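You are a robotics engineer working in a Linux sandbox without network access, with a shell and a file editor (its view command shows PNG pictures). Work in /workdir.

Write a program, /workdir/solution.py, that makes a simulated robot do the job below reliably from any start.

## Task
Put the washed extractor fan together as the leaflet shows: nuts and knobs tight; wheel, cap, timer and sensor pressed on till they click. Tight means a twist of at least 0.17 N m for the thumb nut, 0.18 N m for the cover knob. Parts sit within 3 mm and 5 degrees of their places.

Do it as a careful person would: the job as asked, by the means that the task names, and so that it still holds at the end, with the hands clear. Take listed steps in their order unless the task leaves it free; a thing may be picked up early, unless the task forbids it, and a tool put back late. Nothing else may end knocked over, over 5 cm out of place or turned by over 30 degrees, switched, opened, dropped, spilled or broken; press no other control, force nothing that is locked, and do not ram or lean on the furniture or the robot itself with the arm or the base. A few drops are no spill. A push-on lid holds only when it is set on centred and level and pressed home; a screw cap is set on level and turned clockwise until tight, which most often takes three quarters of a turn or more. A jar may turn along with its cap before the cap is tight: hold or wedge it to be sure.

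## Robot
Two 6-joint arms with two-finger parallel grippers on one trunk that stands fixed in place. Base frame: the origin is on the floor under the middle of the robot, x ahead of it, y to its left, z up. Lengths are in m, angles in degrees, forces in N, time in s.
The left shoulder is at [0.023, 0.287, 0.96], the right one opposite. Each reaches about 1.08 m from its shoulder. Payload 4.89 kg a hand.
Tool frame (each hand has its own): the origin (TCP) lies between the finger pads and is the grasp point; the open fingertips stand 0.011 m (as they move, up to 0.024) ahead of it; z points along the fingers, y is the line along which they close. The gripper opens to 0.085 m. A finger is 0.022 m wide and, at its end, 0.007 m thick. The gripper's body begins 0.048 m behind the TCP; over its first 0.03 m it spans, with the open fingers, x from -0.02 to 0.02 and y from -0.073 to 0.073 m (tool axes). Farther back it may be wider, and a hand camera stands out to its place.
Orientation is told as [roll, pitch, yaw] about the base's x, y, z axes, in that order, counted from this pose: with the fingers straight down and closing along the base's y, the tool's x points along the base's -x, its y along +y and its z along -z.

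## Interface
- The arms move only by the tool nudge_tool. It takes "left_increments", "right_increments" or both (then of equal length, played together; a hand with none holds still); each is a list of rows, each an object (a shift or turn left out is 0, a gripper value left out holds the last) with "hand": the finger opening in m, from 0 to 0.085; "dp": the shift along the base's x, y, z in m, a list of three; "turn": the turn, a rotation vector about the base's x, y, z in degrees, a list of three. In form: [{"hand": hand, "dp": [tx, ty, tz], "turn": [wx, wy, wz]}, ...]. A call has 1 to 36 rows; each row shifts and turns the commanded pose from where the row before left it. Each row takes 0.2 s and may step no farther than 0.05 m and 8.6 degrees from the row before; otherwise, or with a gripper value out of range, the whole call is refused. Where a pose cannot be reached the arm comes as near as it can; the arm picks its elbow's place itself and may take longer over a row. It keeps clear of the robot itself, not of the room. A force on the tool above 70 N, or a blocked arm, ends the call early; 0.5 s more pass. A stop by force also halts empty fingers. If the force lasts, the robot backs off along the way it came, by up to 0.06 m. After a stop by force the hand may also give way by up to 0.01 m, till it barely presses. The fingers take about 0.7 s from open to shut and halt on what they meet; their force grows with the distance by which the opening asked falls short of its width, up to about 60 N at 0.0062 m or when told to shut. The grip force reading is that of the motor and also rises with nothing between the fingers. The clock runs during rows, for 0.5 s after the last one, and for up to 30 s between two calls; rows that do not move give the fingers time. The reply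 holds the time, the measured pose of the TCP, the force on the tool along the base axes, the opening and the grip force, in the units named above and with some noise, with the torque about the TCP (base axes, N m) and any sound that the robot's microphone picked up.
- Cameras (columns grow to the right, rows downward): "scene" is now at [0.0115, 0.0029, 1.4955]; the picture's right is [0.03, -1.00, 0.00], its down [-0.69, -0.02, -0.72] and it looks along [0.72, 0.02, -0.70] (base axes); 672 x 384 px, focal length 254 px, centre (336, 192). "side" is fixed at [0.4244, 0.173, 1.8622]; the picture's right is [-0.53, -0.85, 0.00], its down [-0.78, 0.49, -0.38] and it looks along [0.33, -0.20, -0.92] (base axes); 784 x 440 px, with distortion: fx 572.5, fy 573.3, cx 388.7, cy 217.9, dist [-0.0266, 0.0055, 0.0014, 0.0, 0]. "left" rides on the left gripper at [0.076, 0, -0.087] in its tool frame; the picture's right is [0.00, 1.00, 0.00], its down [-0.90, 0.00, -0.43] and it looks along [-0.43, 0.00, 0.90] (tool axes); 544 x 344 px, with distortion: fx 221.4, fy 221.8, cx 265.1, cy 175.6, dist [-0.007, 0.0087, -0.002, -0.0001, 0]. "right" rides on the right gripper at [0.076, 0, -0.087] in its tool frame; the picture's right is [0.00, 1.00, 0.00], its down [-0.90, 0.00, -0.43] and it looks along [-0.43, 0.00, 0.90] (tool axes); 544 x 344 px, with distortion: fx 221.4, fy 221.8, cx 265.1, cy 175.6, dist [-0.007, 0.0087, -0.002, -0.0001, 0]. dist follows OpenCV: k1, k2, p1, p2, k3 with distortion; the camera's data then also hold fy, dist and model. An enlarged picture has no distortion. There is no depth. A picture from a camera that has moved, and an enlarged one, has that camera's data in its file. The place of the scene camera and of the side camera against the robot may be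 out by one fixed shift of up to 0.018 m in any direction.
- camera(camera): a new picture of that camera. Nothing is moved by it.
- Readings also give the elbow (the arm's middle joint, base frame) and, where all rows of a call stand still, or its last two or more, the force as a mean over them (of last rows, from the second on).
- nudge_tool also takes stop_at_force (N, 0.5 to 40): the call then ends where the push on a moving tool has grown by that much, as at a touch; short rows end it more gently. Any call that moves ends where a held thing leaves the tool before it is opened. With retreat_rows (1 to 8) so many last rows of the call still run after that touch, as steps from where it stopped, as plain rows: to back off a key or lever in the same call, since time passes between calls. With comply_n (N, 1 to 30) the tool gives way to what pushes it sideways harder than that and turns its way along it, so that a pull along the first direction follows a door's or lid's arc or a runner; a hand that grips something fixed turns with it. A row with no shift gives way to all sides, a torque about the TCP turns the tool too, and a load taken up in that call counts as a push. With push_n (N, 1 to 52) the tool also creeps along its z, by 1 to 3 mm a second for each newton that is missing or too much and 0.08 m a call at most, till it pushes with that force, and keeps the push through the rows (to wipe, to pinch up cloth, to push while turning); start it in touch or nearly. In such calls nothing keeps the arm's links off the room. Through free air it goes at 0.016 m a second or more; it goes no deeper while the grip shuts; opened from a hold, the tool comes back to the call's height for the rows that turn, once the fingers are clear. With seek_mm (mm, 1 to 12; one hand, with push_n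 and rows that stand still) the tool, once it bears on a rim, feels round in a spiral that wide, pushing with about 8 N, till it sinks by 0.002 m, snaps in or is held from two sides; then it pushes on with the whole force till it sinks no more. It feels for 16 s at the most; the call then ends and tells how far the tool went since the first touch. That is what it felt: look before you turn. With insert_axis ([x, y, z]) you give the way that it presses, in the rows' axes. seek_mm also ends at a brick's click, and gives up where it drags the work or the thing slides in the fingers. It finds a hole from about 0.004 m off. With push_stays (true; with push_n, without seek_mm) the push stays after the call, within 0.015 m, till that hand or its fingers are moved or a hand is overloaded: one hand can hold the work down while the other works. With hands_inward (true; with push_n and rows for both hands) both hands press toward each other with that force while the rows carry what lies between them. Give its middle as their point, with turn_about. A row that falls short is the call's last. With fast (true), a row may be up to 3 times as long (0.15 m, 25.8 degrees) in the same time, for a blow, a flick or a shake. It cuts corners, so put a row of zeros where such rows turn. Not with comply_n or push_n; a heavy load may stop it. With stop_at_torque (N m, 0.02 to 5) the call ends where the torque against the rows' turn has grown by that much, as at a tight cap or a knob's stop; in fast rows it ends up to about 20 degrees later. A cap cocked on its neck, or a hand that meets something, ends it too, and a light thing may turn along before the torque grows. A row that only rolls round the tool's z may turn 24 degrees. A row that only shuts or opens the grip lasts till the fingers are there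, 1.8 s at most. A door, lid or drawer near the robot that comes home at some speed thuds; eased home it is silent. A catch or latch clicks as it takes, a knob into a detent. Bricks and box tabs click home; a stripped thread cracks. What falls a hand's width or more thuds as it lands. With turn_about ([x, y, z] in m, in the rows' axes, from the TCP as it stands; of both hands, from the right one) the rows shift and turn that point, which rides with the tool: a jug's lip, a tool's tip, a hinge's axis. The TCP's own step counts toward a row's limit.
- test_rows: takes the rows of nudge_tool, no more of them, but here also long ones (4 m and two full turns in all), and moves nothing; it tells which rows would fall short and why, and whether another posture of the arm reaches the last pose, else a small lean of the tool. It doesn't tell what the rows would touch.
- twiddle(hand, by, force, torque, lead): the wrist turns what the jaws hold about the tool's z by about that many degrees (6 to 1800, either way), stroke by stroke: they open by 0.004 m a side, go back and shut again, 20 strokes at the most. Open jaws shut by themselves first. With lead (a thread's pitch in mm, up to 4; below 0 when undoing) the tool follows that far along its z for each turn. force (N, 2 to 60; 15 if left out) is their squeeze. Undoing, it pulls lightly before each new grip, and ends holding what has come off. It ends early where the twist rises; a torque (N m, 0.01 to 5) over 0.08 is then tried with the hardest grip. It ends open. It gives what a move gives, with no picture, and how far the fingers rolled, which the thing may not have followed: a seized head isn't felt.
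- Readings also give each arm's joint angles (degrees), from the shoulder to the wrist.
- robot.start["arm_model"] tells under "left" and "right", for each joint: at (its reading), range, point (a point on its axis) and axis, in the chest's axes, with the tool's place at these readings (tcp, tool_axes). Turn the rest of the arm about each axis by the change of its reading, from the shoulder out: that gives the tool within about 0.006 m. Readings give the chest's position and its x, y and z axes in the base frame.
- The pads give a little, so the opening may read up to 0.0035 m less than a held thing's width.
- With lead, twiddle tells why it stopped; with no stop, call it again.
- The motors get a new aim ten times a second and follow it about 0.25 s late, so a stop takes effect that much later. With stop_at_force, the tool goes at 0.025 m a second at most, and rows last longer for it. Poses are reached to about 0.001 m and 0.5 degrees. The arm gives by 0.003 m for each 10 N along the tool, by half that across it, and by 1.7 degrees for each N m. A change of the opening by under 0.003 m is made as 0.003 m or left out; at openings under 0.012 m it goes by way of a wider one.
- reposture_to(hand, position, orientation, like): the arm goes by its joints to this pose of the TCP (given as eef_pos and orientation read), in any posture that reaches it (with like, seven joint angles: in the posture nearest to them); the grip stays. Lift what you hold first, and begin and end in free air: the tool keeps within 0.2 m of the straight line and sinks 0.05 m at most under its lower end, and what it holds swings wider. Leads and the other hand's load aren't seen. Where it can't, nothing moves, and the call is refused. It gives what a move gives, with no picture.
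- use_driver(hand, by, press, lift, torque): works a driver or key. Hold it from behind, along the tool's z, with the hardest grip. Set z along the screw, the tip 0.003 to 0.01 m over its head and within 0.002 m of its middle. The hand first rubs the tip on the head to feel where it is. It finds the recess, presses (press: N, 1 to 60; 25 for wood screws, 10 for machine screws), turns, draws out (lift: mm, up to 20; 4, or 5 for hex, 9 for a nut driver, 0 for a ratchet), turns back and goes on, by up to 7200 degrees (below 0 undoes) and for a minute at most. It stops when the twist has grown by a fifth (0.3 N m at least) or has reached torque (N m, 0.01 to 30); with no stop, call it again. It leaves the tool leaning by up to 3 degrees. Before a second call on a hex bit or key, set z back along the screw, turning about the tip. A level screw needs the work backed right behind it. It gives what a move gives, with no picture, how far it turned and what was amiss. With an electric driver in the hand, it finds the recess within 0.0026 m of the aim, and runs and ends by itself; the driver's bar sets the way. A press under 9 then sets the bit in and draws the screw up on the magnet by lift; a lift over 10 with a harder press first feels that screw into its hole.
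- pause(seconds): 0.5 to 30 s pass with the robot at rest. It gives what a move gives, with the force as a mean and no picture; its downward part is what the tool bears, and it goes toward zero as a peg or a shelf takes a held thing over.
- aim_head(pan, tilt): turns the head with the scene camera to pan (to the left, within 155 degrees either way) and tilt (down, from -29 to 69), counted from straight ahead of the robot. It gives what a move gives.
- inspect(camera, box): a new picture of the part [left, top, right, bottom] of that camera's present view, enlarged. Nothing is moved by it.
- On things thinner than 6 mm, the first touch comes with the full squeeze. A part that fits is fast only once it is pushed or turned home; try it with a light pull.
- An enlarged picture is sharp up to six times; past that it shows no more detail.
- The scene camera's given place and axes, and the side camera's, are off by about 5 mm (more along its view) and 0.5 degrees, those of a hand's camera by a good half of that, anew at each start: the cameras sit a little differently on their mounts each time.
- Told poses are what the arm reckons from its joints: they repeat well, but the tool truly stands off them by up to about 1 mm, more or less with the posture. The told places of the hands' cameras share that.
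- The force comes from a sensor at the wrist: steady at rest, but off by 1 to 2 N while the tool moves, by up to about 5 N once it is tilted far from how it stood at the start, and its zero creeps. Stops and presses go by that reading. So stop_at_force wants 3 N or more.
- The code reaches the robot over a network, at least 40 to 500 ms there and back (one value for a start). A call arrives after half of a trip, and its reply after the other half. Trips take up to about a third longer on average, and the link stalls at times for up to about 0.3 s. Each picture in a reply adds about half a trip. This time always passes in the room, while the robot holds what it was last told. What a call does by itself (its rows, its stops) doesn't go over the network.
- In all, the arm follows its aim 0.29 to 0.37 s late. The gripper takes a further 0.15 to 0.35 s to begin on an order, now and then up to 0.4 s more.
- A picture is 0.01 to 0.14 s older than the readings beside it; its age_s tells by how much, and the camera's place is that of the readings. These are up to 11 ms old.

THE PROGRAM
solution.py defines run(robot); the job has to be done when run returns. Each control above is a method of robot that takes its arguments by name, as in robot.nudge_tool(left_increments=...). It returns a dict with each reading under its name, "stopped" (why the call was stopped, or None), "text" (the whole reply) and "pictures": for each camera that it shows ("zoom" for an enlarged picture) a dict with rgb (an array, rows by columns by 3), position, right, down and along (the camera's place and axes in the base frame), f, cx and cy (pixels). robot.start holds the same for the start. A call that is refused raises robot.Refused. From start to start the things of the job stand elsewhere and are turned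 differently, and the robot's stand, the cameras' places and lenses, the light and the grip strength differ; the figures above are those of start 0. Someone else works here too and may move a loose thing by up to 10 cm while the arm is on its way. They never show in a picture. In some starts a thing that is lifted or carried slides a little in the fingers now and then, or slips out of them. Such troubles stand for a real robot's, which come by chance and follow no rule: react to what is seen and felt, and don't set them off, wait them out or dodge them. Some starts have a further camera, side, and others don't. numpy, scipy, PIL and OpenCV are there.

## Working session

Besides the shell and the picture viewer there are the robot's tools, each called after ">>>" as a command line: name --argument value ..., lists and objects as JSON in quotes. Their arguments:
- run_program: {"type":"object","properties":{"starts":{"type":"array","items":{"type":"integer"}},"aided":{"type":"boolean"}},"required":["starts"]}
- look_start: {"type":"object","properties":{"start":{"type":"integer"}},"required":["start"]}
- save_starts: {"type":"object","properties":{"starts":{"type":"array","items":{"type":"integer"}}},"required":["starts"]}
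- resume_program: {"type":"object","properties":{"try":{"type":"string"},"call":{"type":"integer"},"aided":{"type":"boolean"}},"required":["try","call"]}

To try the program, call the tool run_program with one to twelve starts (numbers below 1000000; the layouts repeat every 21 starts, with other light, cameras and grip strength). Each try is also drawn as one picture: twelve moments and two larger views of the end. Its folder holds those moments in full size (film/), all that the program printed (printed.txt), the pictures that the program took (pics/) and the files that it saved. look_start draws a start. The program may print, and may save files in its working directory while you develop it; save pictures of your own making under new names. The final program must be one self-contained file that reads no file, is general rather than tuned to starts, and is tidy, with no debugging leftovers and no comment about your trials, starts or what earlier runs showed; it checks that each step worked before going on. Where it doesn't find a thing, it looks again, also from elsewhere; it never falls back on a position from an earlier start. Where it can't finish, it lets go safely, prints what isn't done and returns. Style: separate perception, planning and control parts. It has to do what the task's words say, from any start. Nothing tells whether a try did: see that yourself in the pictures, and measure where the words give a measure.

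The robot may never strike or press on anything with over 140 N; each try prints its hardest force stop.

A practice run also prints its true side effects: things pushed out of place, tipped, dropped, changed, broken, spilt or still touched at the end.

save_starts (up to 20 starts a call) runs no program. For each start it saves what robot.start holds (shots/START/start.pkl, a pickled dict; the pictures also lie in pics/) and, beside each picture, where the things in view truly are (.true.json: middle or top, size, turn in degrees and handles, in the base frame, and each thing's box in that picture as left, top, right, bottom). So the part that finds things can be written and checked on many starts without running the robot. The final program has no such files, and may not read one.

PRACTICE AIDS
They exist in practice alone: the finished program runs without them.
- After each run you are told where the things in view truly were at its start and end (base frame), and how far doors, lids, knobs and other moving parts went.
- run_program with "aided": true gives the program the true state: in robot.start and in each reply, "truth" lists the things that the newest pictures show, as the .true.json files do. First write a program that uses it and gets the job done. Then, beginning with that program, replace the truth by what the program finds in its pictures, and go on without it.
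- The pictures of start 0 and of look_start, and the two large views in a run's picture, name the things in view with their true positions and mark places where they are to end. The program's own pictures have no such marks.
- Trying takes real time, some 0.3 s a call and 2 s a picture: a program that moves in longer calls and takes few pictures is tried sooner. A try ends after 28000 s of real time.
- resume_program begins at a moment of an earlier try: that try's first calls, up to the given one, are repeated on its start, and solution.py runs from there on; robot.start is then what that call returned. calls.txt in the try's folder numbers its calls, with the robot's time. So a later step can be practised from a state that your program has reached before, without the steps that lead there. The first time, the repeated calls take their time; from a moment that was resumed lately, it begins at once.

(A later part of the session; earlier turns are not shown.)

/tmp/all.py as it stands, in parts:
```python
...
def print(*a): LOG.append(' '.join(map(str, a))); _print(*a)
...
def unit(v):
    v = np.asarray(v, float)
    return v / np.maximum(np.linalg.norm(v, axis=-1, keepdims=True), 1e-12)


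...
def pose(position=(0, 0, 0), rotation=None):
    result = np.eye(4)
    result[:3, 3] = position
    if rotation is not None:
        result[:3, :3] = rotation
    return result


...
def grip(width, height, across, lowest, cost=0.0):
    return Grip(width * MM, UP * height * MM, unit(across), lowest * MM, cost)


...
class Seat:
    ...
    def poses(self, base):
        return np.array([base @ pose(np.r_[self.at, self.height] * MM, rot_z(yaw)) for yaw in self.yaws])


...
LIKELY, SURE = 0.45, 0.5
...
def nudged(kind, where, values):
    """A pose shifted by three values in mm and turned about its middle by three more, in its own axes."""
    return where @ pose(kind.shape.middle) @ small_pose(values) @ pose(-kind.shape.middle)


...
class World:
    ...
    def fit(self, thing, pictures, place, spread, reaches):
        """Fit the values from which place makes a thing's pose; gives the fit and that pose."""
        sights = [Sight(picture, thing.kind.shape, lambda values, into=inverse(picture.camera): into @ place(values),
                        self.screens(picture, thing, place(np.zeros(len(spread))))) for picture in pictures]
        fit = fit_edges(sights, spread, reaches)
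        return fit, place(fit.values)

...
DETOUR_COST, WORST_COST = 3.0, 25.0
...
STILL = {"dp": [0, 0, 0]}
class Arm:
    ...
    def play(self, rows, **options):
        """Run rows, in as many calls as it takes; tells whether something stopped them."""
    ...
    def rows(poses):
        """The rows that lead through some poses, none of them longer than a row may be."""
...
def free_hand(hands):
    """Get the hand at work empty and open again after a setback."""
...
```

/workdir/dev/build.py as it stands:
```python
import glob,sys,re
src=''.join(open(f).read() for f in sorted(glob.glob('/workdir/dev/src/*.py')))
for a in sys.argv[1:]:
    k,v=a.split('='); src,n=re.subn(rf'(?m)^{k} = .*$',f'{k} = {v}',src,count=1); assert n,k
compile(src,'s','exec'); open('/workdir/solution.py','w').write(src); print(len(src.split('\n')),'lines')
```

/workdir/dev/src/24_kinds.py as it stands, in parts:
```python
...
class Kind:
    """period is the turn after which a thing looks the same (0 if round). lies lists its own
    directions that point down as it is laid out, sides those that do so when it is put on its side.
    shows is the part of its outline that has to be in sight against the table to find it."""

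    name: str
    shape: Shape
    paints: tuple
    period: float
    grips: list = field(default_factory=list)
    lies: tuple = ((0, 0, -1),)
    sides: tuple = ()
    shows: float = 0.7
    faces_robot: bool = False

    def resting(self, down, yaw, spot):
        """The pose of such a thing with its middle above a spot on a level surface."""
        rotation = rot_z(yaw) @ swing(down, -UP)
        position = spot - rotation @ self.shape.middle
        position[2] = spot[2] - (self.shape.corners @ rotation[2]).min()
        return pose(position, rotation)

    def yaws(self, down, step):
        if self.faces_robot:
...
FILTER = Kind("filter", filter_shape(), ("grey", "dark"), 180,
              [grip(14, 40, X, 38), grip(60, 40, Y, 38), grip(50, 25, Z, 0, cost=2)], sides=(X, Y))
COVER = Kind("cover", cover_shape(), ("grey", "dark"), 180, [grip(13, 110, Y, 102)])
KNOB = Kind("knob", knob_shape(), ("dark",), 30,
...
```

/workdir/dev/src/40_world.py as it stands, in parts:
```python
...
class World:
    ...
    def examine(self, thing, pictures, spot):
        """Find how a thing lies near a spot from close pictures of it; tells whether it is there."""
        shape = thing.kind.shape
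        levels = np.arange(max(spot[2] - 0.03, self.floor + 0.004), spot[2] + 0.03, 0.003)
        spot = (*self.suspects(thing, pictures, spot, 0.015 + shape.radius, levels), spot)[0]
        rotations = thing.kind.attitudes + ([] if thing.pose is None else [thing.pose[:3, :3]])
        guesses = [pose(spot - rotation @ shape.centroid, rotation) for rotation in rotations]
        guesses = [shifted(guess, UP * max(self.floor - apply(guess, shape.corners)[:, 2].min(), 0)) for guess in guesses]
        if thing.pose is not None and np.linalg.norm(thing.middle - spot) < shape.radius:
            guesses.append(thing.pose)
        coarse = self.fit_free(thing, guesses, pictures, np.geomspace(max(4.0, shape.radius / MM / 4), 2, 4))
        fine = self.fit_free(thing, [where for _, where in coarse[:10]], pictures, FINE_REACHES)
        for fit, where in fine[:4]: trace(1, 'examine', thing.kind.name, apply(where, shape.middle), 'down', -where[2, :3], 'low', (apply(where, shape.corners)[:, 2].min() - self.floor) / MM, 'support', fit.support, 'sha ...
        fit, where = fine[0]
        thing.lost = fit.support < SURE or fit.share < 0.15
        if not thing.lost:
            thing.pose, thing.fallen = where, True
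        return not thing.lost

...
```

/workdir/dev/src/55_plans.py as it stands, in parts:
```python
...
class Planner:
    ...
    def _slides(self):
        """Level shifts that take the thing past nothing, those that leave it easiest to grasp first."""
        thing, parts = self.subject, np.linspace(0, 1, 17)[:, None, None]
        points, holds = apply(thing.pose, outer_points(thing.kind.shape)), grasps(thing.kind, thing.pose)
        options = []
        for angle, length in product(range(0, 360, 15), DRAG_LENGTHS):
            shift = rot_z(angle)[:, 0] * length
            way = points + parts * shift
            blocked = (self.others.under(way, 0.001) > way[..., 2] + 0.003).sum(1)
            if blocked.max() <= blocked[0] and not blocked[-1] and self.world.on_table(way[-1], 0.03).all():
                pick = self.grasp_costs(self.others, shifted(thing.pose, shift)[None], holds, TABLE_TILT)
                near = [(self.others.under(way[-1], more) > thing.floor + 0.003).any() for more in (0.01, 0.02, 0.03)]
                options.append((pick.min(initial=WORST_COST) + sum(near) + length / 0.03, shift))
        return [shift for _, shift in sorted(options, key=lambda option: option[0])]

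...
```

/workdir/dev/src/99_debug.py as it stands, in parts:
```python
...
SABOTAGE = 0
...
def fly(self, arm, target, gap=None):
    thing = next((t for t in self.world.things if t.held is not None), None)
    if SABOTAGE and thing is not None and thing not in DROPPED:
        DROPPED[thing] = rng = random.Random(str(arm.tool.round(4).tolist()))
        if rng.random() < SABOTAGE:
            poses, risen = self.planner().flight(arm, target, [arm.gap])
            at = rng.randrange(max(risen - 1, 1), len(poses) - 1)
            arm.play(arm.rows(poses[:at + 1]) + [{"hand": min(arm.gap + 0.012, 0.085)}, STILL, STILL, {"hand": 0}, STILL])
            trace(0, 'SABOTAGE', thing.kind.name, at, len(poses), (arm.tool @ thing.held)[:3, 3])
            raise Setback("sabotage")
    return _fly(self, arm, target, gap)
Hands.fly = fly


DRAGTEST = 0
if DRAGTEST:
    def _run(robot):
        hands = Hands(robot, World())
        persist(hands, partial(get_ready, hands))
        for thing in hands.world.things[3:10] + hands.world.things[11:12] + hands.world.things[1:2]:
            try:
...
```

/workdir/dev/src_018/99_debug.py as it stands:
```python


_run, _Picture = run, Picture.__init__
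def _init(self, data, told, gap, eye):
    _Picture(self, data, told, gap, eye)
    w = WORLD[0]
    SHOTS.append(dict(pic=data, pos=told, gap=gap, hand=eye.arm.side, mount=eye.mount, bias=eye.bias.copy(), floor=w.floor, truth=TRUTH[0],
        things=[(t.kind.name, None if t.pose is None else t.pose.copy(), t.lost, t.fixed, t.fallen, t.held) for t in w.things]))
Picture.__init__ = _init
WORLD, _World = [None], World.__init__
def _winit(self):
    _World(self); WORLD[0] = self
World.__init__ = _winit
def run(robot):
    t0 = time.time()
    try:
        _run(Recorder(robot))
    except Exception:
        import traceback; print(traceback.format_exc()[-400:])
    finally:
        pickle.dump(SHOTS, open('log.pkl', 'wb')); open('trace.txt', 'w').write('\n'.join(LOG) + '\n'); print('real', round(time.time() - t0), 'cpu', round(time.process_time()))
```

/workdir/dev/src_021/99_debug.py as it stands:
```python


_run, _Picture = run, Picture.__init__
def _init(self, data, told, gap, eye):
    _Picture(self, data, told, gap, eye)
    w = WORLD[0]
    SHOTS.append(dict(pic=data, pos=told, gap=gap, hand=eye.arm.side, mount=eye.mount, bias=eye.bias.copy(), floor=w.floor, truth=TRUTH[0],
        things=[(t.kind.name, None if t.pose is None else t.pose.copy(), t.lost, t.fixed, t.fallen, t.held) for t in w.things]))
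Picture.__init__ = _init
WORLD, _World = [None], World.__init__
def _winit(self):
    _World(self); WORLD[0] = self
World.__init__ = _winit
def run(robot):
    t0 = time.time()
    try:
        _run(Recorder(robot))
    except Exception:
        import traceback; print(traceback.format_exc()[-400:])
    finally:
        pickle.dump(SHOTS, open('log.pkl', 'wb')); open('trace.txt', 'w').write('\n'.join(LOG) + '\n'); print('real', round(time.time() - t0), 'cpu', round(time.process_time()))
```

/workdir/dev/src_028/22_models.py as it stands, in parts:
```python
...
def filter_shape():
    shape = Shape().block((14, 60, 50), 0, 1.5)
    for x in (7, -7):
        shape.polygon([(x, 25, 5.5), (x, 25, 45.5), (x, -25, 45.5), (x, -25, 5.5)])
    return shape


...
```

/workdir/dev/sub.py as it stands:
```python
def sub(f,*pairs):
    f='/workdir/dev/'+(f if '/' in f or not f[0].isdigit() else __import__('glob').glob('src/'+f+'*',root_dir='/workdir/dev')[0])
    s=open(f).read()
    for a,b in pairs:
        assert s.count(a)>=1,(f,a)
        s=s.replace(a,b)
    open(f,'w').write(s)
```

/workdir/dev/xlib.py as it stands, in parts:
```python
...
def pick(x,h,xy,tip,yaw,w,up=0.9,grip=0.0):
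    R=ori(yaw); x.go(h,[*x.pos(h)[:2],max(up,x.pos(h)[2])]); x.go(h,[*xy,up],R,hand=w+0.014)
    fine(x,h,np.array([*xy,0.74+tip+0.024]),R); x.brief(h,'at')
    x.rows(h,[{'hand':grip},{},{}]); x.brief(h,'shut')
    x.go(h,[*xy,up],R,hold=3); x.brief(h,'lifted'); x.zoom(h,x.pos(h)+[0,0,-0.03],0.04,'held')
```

View /tmp/a.png

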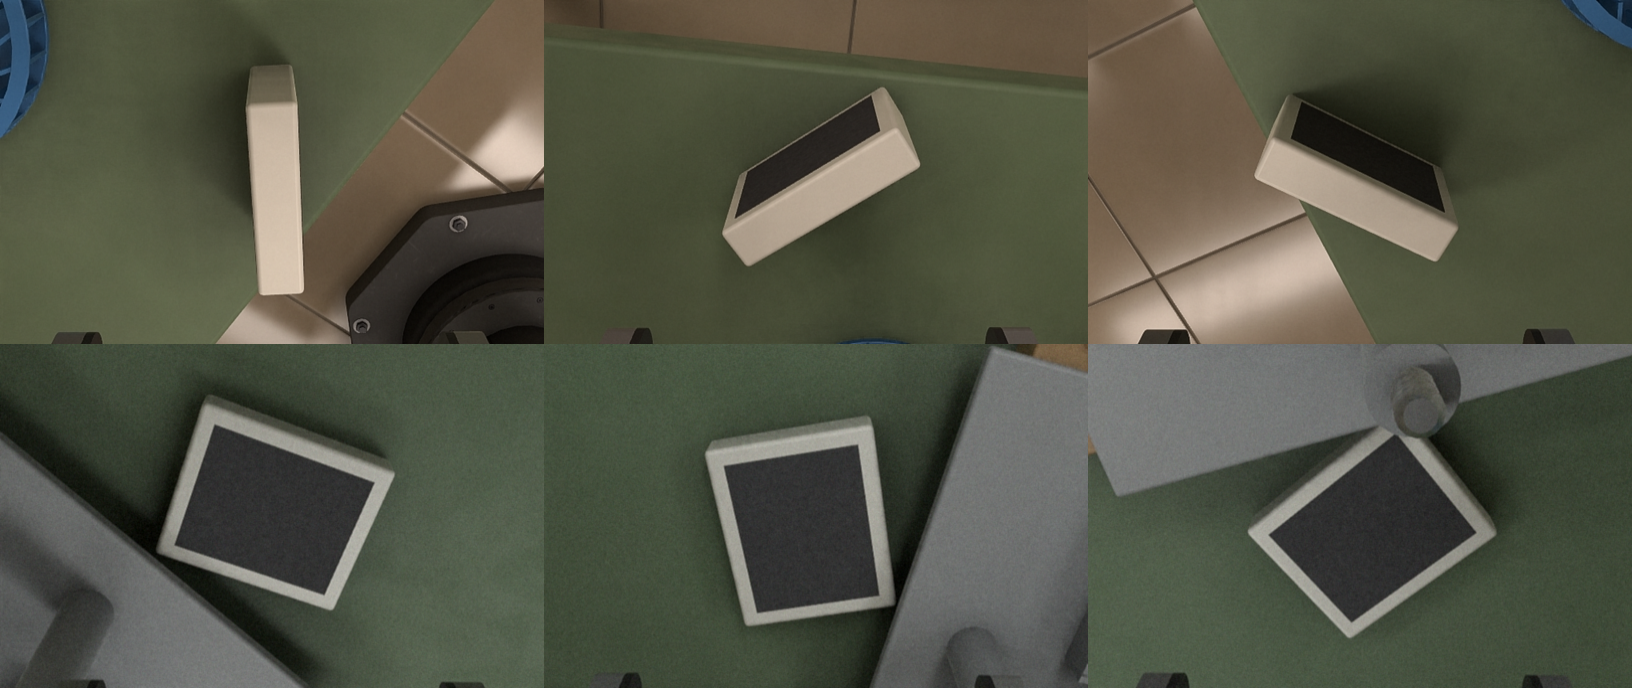

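```bash
cd /workdir/dev; cat > e1.py <<'EOF'
from sub import sub
sub('22',('[(x, 25, 5.5), (x, 25, 45.5), (x, -25, 45.5), (x, -25, 5.5)]','[(x, 25, 5), (x, 25, 45), (x, -25, 45), (x, -25, 5)]'))
sub('24',('''    shows is the part of its outline that has to be in sight against the table to find it."""''',
'''    shows is the part of its outline that has to be in sight against the table to find it.
    A reversible thing is the same either way up."""'''),
('''    faces_robot: bool = False
''','''    faces_robot: bool = False
    reversible: bool = False
'''),
('''grip(50, 25, Z, 0, cost=2)], sides=(X, Y))''','''grip(50, 25, Z, 0, cost=2)],
              sides=(X, Y), reversible=True)'''))
sub('40',('''        thing.lost = fit.support < SURE or fit.share < 0.15
''','''        if thing.kind.reversible and where[2, 2] < 0:
            where = nudged(thing.kind, where, (0, 0, 0, 180, 0, 0))
        thing.lost = fit.support < SURE or fit.share < 0.15
'''))
sub('55',('''        """Level shifts that take the thing past nothing, those that leave it easiest to grasp first."""''',
'''        """Level shifts that take the thing past nothing, those that leave it easiest to grasp first.
        A round thing on its side follows best along its axis."""'''),
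('''        options = []
        for angle, length in''','''        rolls, options = thing.kind.period < 90 and abs(thing.pose[2, 2]) < 0.5, []
        for angle, length in'''),
('''                options.append((pick.min(initial=WORST_COST) + sum(near) + length / 0.03, shift))''',
'''                across = np.linalg.norm(np.cross(unit(shift), thing.pose[:3, 2]))
                options.append((pick.min(initial=WORST_COST) + sum(near) + length / 0.03 + 4 * rolls * across, shift))'''))
s=open('src/99_debug.py').read()
s=s.replace('''            arm.play(arm.rows(poses[:at + 1]) + [{"hand": min(arm.gap + 0.012, 0.085)}, STILL, STILL, {"hand": 0}, STILL])
''','''            rows = [dict(r) for r in arm.rows(poses[:min(at + 4, len(poses))])]
            rows[max(min(at - 2, len(rows) - 4), 0)]["hand"] = min(arm.gap + 0.012, 0.085)
            arm.play(rows + [STILL, STILL, {"hand": 0}, STILL])
''')
s=s.replace('''Hands.fly = fly
''','''Hands.fly = fly
_persist = persist
def persist(hands, step):
    try: return _persist(hands, step)
    except Setback as setback:
        if not SABOTAGE or getattr(step, 'func', None) is not fit_part: raise
        print('FAILED', step.args[1].kind.name, setback); _persist(hands, lambda: free_hand(hands))
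        step.args[1].fixed = True
''')
open('src/99_debug.py','w').write(s)
EOF
python e1.py; python build.py ATTEMPTS=5 SABOTAGE=0.6
```

```text
2265 lines
```

>>> run_program --starts '[0,1,2,5,6,8,9,10,11,12]' --aided true

```text
start 0: the program ran to its end; ended at 3223 s after 1111 calls; force stops 0; side effects: fan knob on the floor; fan wheel on the floor; picture: runs/030_start0/film.png
truly, at the start (base frame, m): fan motor middle [0.851, -0.19, 0.784], turned -162.0 degrees; filter cassette middle [0.786, -0.395, 0.765], turned -123.0 degrees; fan cover middle [0.875, 0.325, 0.798], turned 43.0 degrees; thumb nut middle [0.777, -0.188, 0.746], turned 57.0 degrees; thumb nut middle [0.909, -0.283, 0.746], turned -103.0 degrees; blower wheel middle [0.651, -0.225, 0.756], turned 5.0 degrees; shaft cap middle [0.809, -0.313, 0.746], turned -147.0 degrees; timer module middle [0.662, -0.13, 0.753], turned 66.0 degrees; humidity sensor middle [0.669, -0.359, 0.749], turned 5.0 degrees; cover knob middle [0.688, 0.341, 0.75], turned -52.0 degrees; cover knob middle [0.703, 0.245, 0.75], turned 160.0 degrees
truly, at the end (base frame, m): fan motor middle [0.816, 0.016, 0.808], turned -91.0 degrees; filter cassette middle [0.777, -0.052, 0.789], turned 91.0 degrees; fan cover middle [0.815, 0.001, 0.822], turned -90.0 degrees; thumb nut middle [0.857, 0.016, 0.803], turned 40.0 degrees; thumb nut middle [0.773, 0.016, 0.803], turned -7.0 degrees; blower wheel middle [0.989, -2.428, 0.016], turned -72.0 degrees; shaft cap middle [0.816, 0.016, 0.851], turned -132.0 degrees; timer module middle [0.865, -0.06, 0.781], turned 90.0 degrees; humidity sensor middle [0.867, 0.078, 0.781], turned 38.0 degrees; cover knob middle [0.815, 0.092, 0.873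], turned -79.0 degrees; cover knob middle [0.719, 0.861, 0.015], turned 4.0 degrees
Trying again: sabotage
Trying again: sabotage
Trying again: something slipped from the right hand
Trying again: something slipped from the right hand
Trying again: the wheel is not where it was
Trying again: sabotage
Trying again: the wheel is nowhere to be seen
Trying again: the wheel is nowhere to be seen
FAILED wheel the wheel is nowhere to be seen
Trying again: sabotage
Trying again: sabotage
Trying again: sabotage
Trying again: sabotage
Trying again: the knob is nowhere to be seen
Trying again: the knob is nowhere to be seen
Trying again: the knob is nowhere to be seen
FAILED knob the knob is nowhere to be seen
real 2496 cpu 230

start 1: the program ran to its end; ended at 3511 s after 1150 calls; force stops 0; side effects: fan nut on the floor; fan knob on the floor; picture: runs/030_start1/film.png
truly, at the start (base frame, m): fan motor middle [0.948, 0.047, 0.784], turned -117.0 degrees; filter cassette middle [0.683, -0.37, 0.765], turned 132.0 degrees; fan cover middle [0.847, 0.339, 0.798], turned -25.0 degrees; thumb nut middle [0.668, 0.207, 0.746], turned 142.0 degrees; thumb nut middle [0.87, -0.114, 0.746], turned -167.0 degrees; blower wheel middle [0.81, -0.319, 0.756], turned -163.0 degrees; shaft cap middle [0.858, -0.16, 0.746], turned -10.0 degrees; timer module middle [0.727, -0.133, 0.753], turned 127.0 degrees; humidity sensor middle [0.668, 0.092, 0.749], turned -133.0 degrees; cover knob middle [0.637, 0.295, 0.75], turned 157.0 degrees; cover knob middle [0.673, 0.399, 0.75], turned -2.0 degrees
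truly, at the end (base frame, m): 
Trying again: sabotage
Trying again: sabotage
Trying again: sabotage
Trying again: the thumb nut is nowhere to be seen
Trying again: the thumb nut is nowhere to be seen
Trying again: the thumb nut is nowhere to be seen
FAILED thumb nut the thumb nut is nowhere to be seen
Trying again: sabotage
Trying again: sabotage
Trying again: something slipped from the right hand
Trying again: sabotage
Trying again: sabotage
Trying again: the knob is nowhere to be seen
Trying again: the knob is nowhere to be seen
Trying again: the knob is nowhere to be seen
FAILED knob the knob is nowhere to be seen
real 2837 cpu 407

start 2: the program ran to its end; ended at 6164 s after 1780 calls; force stops 0; side effects: none; picture: runs/030_start2/film.png
truly, at the start (base frame, m): fan motor middle [0.769, -0.154, 0.784], turned -31.0 degrees; filter cassette middle [0.679, -0.157, 0.765], turned -148.0 degrees; fan cover middle [0.843, 0.292, 0.798], turned -171.0 degrees; thumb nut middle [0.623, -0.209, 0.746], turned 51.0 degrees; thumb nut middle [0.855, -0.15, 0.746], turned 41.0 degrees; blower wheel middle [0.899, -0.285, 0.756], turned -18.0 degrees; shaft cap middle [0.658, -0.1, 0.746], turned -152.0 degrees; timer module middle [0.634, 0.031, 0.753], turned 165.0 degrees; humidity sensor middle [0.642, -0.38, 0.749], turned -166.0 degrees; cover knob middle [0.635, 0.218, 0.75], turned -166.0 degrees; cover knob middle [0.642, 0.315, 0.75], turned -82.0 degrees
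truly, at the end (base frame, m): fan motor middle [0.765, 0.066, 0.808], turned -90.0 degrees; filter cassette middle [0.724, -0.002, 0.795], turned -91.0 degrees; fan cover middle [0.965, 0.329, 0.798], turned 141.0 degrees; thumb nut middle [0.723, 0.066, 0.803], turned 38.0 degrees; thumb nut middle [0.807, 0.066, 0.803], turned 28.0 degrees; blower wheel middle [0.765, 0.066, 0.829], turned -51.0 degrees; shaft cap middle [0.765, 0.066, 0.851], turned -107.0 degrees; timer module middle [0.815, -0.01, 0.781], turned -90.0 degrees; humidity sensor middle [0.817, 0.128, 0.781], turned 26.0 degrees; cover knob middle [0.765, 0.142, 0.873], turned 180.0 degrees; cover knob middle [0.208, -0.094, 0.056], turned 100.0 degrees
Trying again: sabotage
Trying again: sabotage
Trying again: sabotage
Trying again: the timer is not where it was
Trying again: the left arm fell short (out of reach)
Trying again: the left arm fell short (out of reach)
Trying again: sabotage
Trying again: something slipped from the right hand
Trying again: the filter is nowhere to be seen
Trying again: the filter is nowhere to be seen
FAILED filter the filter is nowhere to be seen
Trying again: sabotage
Trying again: the cover does not get to its seat
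Trying again: the cover does not get to its seat
Trying again: the cover does not get to its seat
FAILED cover the cover does not get to its seat
Trying again: sabotage
Trying again: the knob is nowhere to be seen
Trying again: the knob is nowhere to be seen
Trying again: the knob is nowhere to be seen
FAILED knob the knob is nowhere to be seen
real 5080 cpu 793

start 5: the program ran to its end; ended at 4321 s after 1295 calls; force stops 5, the hardest at 86 N; side effects: none; picture: runs/030_start5/film.png
truly, at the start (base frame, m): fan motor middle [0.895, -0.27, 0.784], turned 20.0 degrees; filter cassette middle [0.812, -0.408, 0.765], turned 11.0 degrees; fan cover middle [0.844, 0.222, 0.798], turned -4.0 degrees; thumb nut middle [0.701, -0.011, 0.746], turned -59.0 degrees; thumb nut middle [0.674, -0.331, 0.746], turned 120.0 degrees; blower wheel middle [0.848, -0.516, 0.756], turned -167.0 degrees; shaft cap middle [0.873, -0.362, 0.746], turned 26.0 degrees; timer module middle [0.811, -0.214, 0.753], turned 143.0 degrees; humidity sensor middle [0.966, -0.094, 0.749], turned -153.0 degrees; cover knob middle [0.682, 0.106, 0.75], turned -33.0 degrees; cover knob middle [0.668, 0.227, 0.75], turned 96.0 degrees
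truly, at the end (base frame, m): fan motor middle [0.815, -0.034, 0.808], turned 90.0 degrees; filter cassette middle [0.776, -0.1, 0.79], turned 90.0 degrees; fan cover middle [0.769, 0.002, 0.83], turned -74.0 degrees; thumb nut middle [0.857, -0.034, 0.803], turned -73.0 degrees; thumb nut middle [0.773, -0.034, 0.803], turned 171.0 degrees; blower wheel middle [0.815, -0.034, 0.829], turned 160.0 degrees; shaft cap middle [0.65, -0.03, 0.749], turned -15.0 degrees; timer module middle [0.865, -0.11, 0.781], turned 90.0 degrees; humidity sensor middle [0.867, 0.028, 0.781], turned 115.0 degrees; cover knob middle [0.682, 0.106, 0.75], turned -33.0 degrees; cover knob middle [0.815, -0.142, 0.873], turned 60.0 degrees
Trying again: sabotage
Trying again: sabotage
Trying again: sabotage
Trying again: there is no way to get at the cap
Trying again: there is no way to get at the cap
Trying again: there is no way to get at the cap
FAILED cap the cap does not go into its seat
Trying again: sabotage
Trying again: the sensor is not where it was
Trying again: the sensor is not where it was
Trying again: sabotage
Trying again: sabotage
Trying again: the filter is nowhere to be seen
Trying again: the filter is nowhere to be seen
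Trying again: the filter is nowhere to be seen
FAILED filter the filter is nowhere to be seen
Trying again: sabotage
Trying again: the cover is nowhere to be seen
Trying again: the cover is nowhere to be seen
Trying again: the cover is nowhere to be seen
FAILED cover the cover is nowhere to be seen
Trying again: the left arm fell short (stopped in row 11 (left hand): the force on the tool passed its limit at 84 N (the readings are from after the stop); the commanded pose is now the measured one)
Trying again: the left arm fell short (stopped in row 11 (left hand): the force on the tool passed its limit at 81 N (the readings are from after the stop); the commanded pose is now the measured one)
Trying again: the left arm fell short (stopped in row 11 (left hand): the force on the tool passed its limit at 82 N (the readings are from after the stop); the commanded pose is now the measured one)
Trying again: the left arm fell short (stopped in row 11 (left hand): the force on the tool passed its limit at 85 N (the readings are from after the stop); the commanded pose is now the measured one)
FAILED knob the left arm fell short (stopped in row 11 (left hand): the force on the tool passed its limit at 86 N (the readings are from after the stop); the commanded pose is now the measured one)
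Trying again: the right arm fell short (out of reach)
Trying again: the right arm fell short (out of reach)
real 3379 cpu 434

start 6: the program ran to its end; ended at 2900 s after 1012 calls; force stops 0; side effects: fan knob on the floor; picture: runs/030_start6/film.png
truly, at the start (base frame, m): fan motor middle [0.913, 0.004, 0.784], turned -2.0 degrees; filter cassette middle [0.683, -0.271, 0.765], turned -60.0 degrees; fan cover middle [0.791, 0.294, 0.798], turned 98.0 degrees; thumb nut middle [0.63, 0.029, 0.746], turned -177.0 degrees; thumb nut middle [0.923, -0.079, 0.746], turned 6.0 degrees; blower wheel middle [0.644, -0.149, 0.756], turned 123.0 degrees; shaft cap middle [0.744, -0.179, 0.746], turned 169.0 degrees; timer module middle [0.819, -0.305, 0.753], turned -169.0 degrees; humidity sensor middle [0.622, -0.295, 0.749], turned -74.0 degrees; cover knob middle [0.624, 0.217, 0.75], turned 170.0 degrees; cover knob middle [0.662, 0.377, 0.75], turned -98.0 degrees
truly, at the end (base frame, m): fan motor middle [0.765, 0.016, 0.808], turned -90.0 degrees; filter cassette middle [0.727, -0.052, 0.789], turned -90.0 degrees; fan cover middle [0.765, 0.001, 0.822], turned 90.0 degrees; thumb nut middle [0.723, 0.016, 0.803], turned 147.0 degrees; thumb nut middle [0.807, 0.016, 0.803], turned -18.0 degrees; blower wheel middle [0.765, 0.017, 0.83], turned 139.0 degrees; shaft cap middle [0.765, 0.016, 0.853], turned -156.0 degrees; timer module middle [0.815, -0.06, 0.781], turned -90.0 degrees; humidity sensor middle [0.817, 0.078, 0.781], turned -142.0 degrees; cover knob middle [-0.823, 1.816, 0.015], turned -50.0 degrees; cover knob middle [0.765, -0.092, 0.873], turned -138.0 degrees
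Trying again: sabotage
Trying again: sabotage
Trying again: the wheel is nowhere to be seen
Trying again: the wheel is nowhere to be seen
Trying again: the wheel is nowhere to be seen
FAILED wheel the wheel is nowhere to be seen
Trying again: sabotage
Trying again: sabotage
Trying again: sabotage
Trying again: sabotage
Trying again: the knob is nowhere to be seen
Trying again: the knob is not where it was
Trying again: the knob is nowhere to be seen
FAILED knob the knob is nowhere to be seen
Trying again: sabotage
real 2334 cpu 231

start 8: the program ran to its end; ended at 2144 s after 713 calls; force stops 0; side effects: fan knob on the floor; picture: runs/030_start8/film.png
truly, at the start (base frame, m): fan motor middle [0.906, -0.032, 0.784], turned -142.0 degrees; filter cassette middle [0.822, -0.227, 0.765], turned -62.0 degrees; fan cover middle [0.88, 0.334, 0.798], turned 89.0 degrees; thumb nut middle [0.781, -0.133, 0.746], turned -15.0 degrees; thumb nut middle [0.714, -0.281, 0.746], turned -14.0 degrees; blower wheel middle [0.593, -0.305, 0.756], turned -19.0 degrees; shaft cap middle [0.699, -0.342, 0.746], turned -162.0 degrees; timer module middle [0.718, -0.122, 0.753], turned 112.0 degrees; humidity sensor middle [0.606, 0.158, 0.749], turned -170.0 degrees; cover knob middle [0.678, 0.202, 0.75], turned -166.0 degrees; cover knob middle [0.695, 0.256, 0.75], turned 105.0 degrees
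truly, at the end (base frame, m): 
Trying again: sabotage
Trying again: sabotage
Trying again: sabotage
Trying again: the knob is not where it was
Trying again: sabotage
Trying again: the knob is nowhere to be seen
Trying again: the knob is nowhere to be seen
FAILED knob the knob is nowhere to be seen
Trying again: the knob is not where it was
real 1705 cpu 161

start 9: the program ran to its end; ended at 6187 s after 1739 calls; force stops 0; side effects: none; picture: runs/030_start9/film.png
truly, at the start (base frame, m): fan motor middle [0.687, -0.226, 0.784], turned 172.0 degrees; filter cassette middle [0.689, -0.342, 0.765], turned 123.0 degrees; fan cover middle [0.877, 0.296, 0.798], turned -91.0 degrees; thumb nut middle [0.894, 0.091, 0.746], turned -43.0 degrees; thumb nut middle [0.719, -0.402, 0.746], turned -24.0 degrees; blower wheel middle [0.867, -0.239, 0.756], turned -17.0 degrees; shaft cap middle [0.609, -0.021, 0.746], turned 113.0 degrees; timer module middle [0.742, -0.11, 0.753], turned 95.0 degrees; humidity sensor middle [0.617, -0.069, 0.749], turned 179.0 degrees; cover knob middle [0.708, 0.207, 0.75], turned 76.0 degrees; cover knob middle [0.734, 0.366, 0.75], turned 121.0 degrees
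truly, at the end (base frame, m): fan motor middle [0.764, 0.067, 0.808], turned -91.0 degrees; filter cassette middle [0.728, -0.001, 0.789], turned 90.0 degrees; fan cover middle [0.764, 0.05, 0.822], turned 90.0 degrees; thumb nut middle [0.807, 0.066, 0.803], turned 70.0 degrees; thumb nut middle [0.723, 0.066, 0.803], turned -54.0 degrees; blower wheel middle [0.895, -0.021, 0.768], turned 71.0 degrees; shaft cap middle [0.764, 0.067, 0.851], turned -144.0 degrees; timer module middle [0.81, -0.159, 0.753], turned 30.0 degrees; humidity sensor middle [0.817, 0.128, 0.781], turned 65.0 degrees; cover knob middle [0.765, 0.142, 0.873], turned 143.0 degrees; cover knob middle [0.761, -0.018, 0.873], turned 72.0 degrees
Trying again: sabotage
Trying again: sabotage
Trying again: sabotage
Trying again: sabotage
Trying again: there is no way to get at the wheel
Trying again: there is no way to get at the wheel
Trying again: there is no way to get at the wheel
FAILED wheel there is no way to get at the wheel
Trying again: sabotage
Trying again: sabotage
Trying again: something slipped from the right hand
Trying again: the timer does not get to its seat
Trying again: the timer does not get to its seat
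FAILED timer the timer does not get to its seat
Trying again: the cover does not go into its seat
Trying again: the cover does not go into its seat
Trying again: the cover does not go into its seat
Trying again: the cover does not go into its seat
Trying again: sabotage
Trying again: the knob is nowhere to be seen
Trying again: the knob is nowhere to be seen
Trying again: the knob is nowhere to be seen
FAILED knob the knob is nowhere to be seen
real 4839 cpu 862

start 10: the program ran to its end; ended at 5272 s after 1656 calls; force stops 0; side effects: none; picture: runs/030_start10/film.png
truly, at the start (base frame, m): fan motor middle [0.959, -0.228, 0.784], turned -13.0 degrees; filter cassette middle [0.744, -0.375, 0.765], turned -109.0 degrees; fan cover middle [0.84, 0.271, 0.798], turned -18.0 degrees; thumb nut middle [0.918, 0.002, 0.746], turned -134.0 degrees; thumb nut middle [0.686, -0.338, 0.746], turned -180.0 degrees; blower wheel middle [0.722, -0.215, 0.756], turned 147.0 degrees; shaft cap middle [0.758, -0.438, 0.746], turned 40.0 degrees; timer module middle [0.621, 0.016, 0.753], turned 17.0 degrees; humidity sensor middle [0.696, -0.478, 0.749], turned -105.0 degrees; cover knob middle [0.616, 0.156, 0.75], turned 4.0 degrees; cover knob middle [0.645, 0.224, 0.75], turned 23.0 degrees
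truly, at the end (base frame, m): fan motor middle [0.765, 0.016, 0.808], turned -90.0 degrees; filter cassette middle [0.727, -0.052, 0.789], turned -90.0 degrees; fan cover middle [1.026, 0.341, 0.822], turned -90.0 degrees; thumb nut middle [0.807, 0.016, 0.803], turned 162.0 degrees; thumb nut middle [0.723, 0.016, 0.803], turned -6.0 degrees; blower wheel middle [0.765, 0.016, 0.829], turned 162.0 degrees; shaft cap middle [0.765, 0.016, 0.851], turned 117.0 degrees; timer module middle [0.815, -0.06, 0.781], turned -90.0 degrees; humidity sensor middle [0.817, 0.078, 0.781], turned -85.0 degrees; cover knob middle [0.765, 0.092, 0.873], turned -1.0 degrees; cover knob middle [0.765, -0.092, 0.873], turned -1.0 degrees
Trying again: sabotage
Trying again: sabotage
Trying again: sabotage
Trying again: sabotage
Trying again: the cap does not go into its seat
Trying again: the sensor is not where it was
Trying again: sabotage
Trying again: the cover does not get to its seat
Trying again: the cover does not get to its seat
Trying again: the cover does not get to its seat
FAILED cover the cover does not get to its seat
Trying again: sabotage
Trying again: the knob does not go into its seat
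Trying again: something slipped from the right hand
Trying again: something slipped from the right hand
real 4190 cpu 830

start 11: the program ran to its end; ended at 2468 s after 839 calls; force stops 0; side effects: none; picture: runs/030_start11/film.png
truly, at the start (base frame, m): fan motor middle [0.882, -0.151, 0.784], turned -79.0 degrees; filter cassette middle [0.89, -0.431, 0.765], turned 20.0 degrees; fan cover middle [0.876, 0.214, 0.798], turned -29.0 degrees; thumb nut middle [0.648, -0.367, 0.746], turned 131.0 degrees; thumb nut middle [0.661, 0.037, 0.746], turned 96.0 degrees; blower wheel middle [0.773, -0.296, 0.756], turned 32.0 degrees; shaft cap middle [0.639, -0.182, 0.746], turned -162.0 degrees; timer module middle [0.906, -0.069, 0.753], turned -116.0 degrees; humidity sensor middle [0.698, -0.169, 0.749], turned -115.0 degrees; cover knob middle [0.701, 0.356, 0.75], turned -177.0 degrees; cover knob middle [0.679, 0.266, 0.75], turned 145.0 degrees
truly, at the end (base frame, m): fan motor middle [0.764, 0.016, 0.808], turned -90.0 degrees; filter cassette middle [0.727, -0.052, 0.789], turned 90.0 degrees; fan cover middle [0.764, 0.089, 0.838], turned -88.0 degrees; thumb nut middle [0.723, 0.016, 0.803], turned 123.0 degrees; thumb nut middle [0.807, 0.016, 0.803], turned 110.0 degrees; blower wheel middle [0.764, 0.016, 0.829], turned 47.0 degrees; shaft cap middle [0.764, 0.016, 0.851], turned -146.0 degrees; timer module middle [0.815, -0.06, 0.781], turned -89.0 degrees; humidity sensor middle [0.817, 0.078, 0.781], turned 62.0 degrees; cover knob middle [0.717, 0.243, 0.75], turned 179.0 degrees; cover knob middle [0.679, 0.266, 0.75], turned 145.0 degrees
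Trying again: sabotage
Trying again: sabotage
Trying again: sabotage
Trying again: the cover is nowhere to be seen
Trying again: the cover is nowhere to be seen
Trying again: the cover is nowhere to be seen
FAILED cover the cover is nowhere to be seen
Trying again: the fingers met something on their way to the knob
Trying again: the fingers met something on their way to the knob
Trying again: the fingers met something on their way to the knob
Trying again: the fingers met something on their way to the knob
FAILED knob the fingers met something on their way to the knob
Trying again: sabotage
Trying again: the left arm fell short (out of reach)
Trying again: the left arm fell short (out of reach)
Trying again: the left arm fell short (out of reach)
FAILED knob the left arm fell short (out of reach)
real 2038 cpu 287

start 12: the program ran to its end; ended at 2392 s after 673 calls; force stops 0; side effects: none; picture: runs/030_start12/film.png
truly, at the start (base frame, m): fan motor middle [0.907, -0.049, 0.784], turned 130.0 degrees; filter cassette middle [0.734, -0.426, 0.765], turned 155.0 degrees; fan cover middle [0.836, 0.367, 0.798], turned -80.0 degrees; thumb nut middle [0.593, 0.017, 0.746], turned -24.0 degrees; thumb nut middle [0.628, -0.267, 0.746], turned -7.0 degrees; blower wheel middle [0.913, -0.268, 0.756], turned -34.0 degrees; shaft cap middle [0.814, -0.316, 0.746], turned 76.0 degrees; timer module middle [0.767, -0.254, 0.753], turned 42.0 degrees; humidity sensor middle [0.629, -0.045, 0.749], turned 117.0 degrees; cover knob middle [0.692, -0.175, 0.75], turned -152.0 degrees; cover knob middle [0.624, 0.206, 0.75], turned 45.0 degrees
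truly, at the end (base frame, m): fan motor middle [0.991, -0.065, 0.764], turned 85.0 degrees; filter cassette middle [0.734, -0.426, 0.765], turned 155.0 degrees; fan cover middle [0.836, 0.367, 0.798], turned -80.0 degrees; thumb nut middle [0.769, 0.004, 0.77], turned -32.0 degrees; thumb nut middle [0.723, 0.016, 0.803], turned 60.0 degrees; blower wheel middle [0.913, -0.268, 0.756], turned -34.0 degrees; shaft cap middle [0.814, -0.316, 0.746], turned 76.0 degrees; timer module middle [0.767, -0.254, 0.753], turned 42.0 degrees; humidity sensor middle [0.629, -0.045, 0.749], turned 117.0 degrees; cover knob middle [0.692, -0.175, 0.75], turned -152.0 degrees; cover knob middle [0.624, 0.206, 0.75], turned 45.0 degrees
Trying again: sabotage
Trying again: the motor is nowhere to be seen
Trying again: the motor is nowhere to be seen
Trying again: the motor is nowhere to be seen
FAILED motor the motor is nowhere to be seen
Trying again: sabotage
Trying again: the thumb nut is not where it was
Trying again: the fingers did not close on the thumb nut
Trying again: the fingers did not close on the thumb nut
FAILED thumb nut the fingers did not close on the thumb nut
Trying again: sabotage
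Trying again: the motor is not where it was
Trying again: the motor is not where it was
Trying again: the motor is not where it was
Trying again: the motor is not where it was
Giving up: the motor is not where it was. Not fitted: wheel, cap, sensor, timer, filter, cover, knob, knob.
real 1866 cpu 330
```

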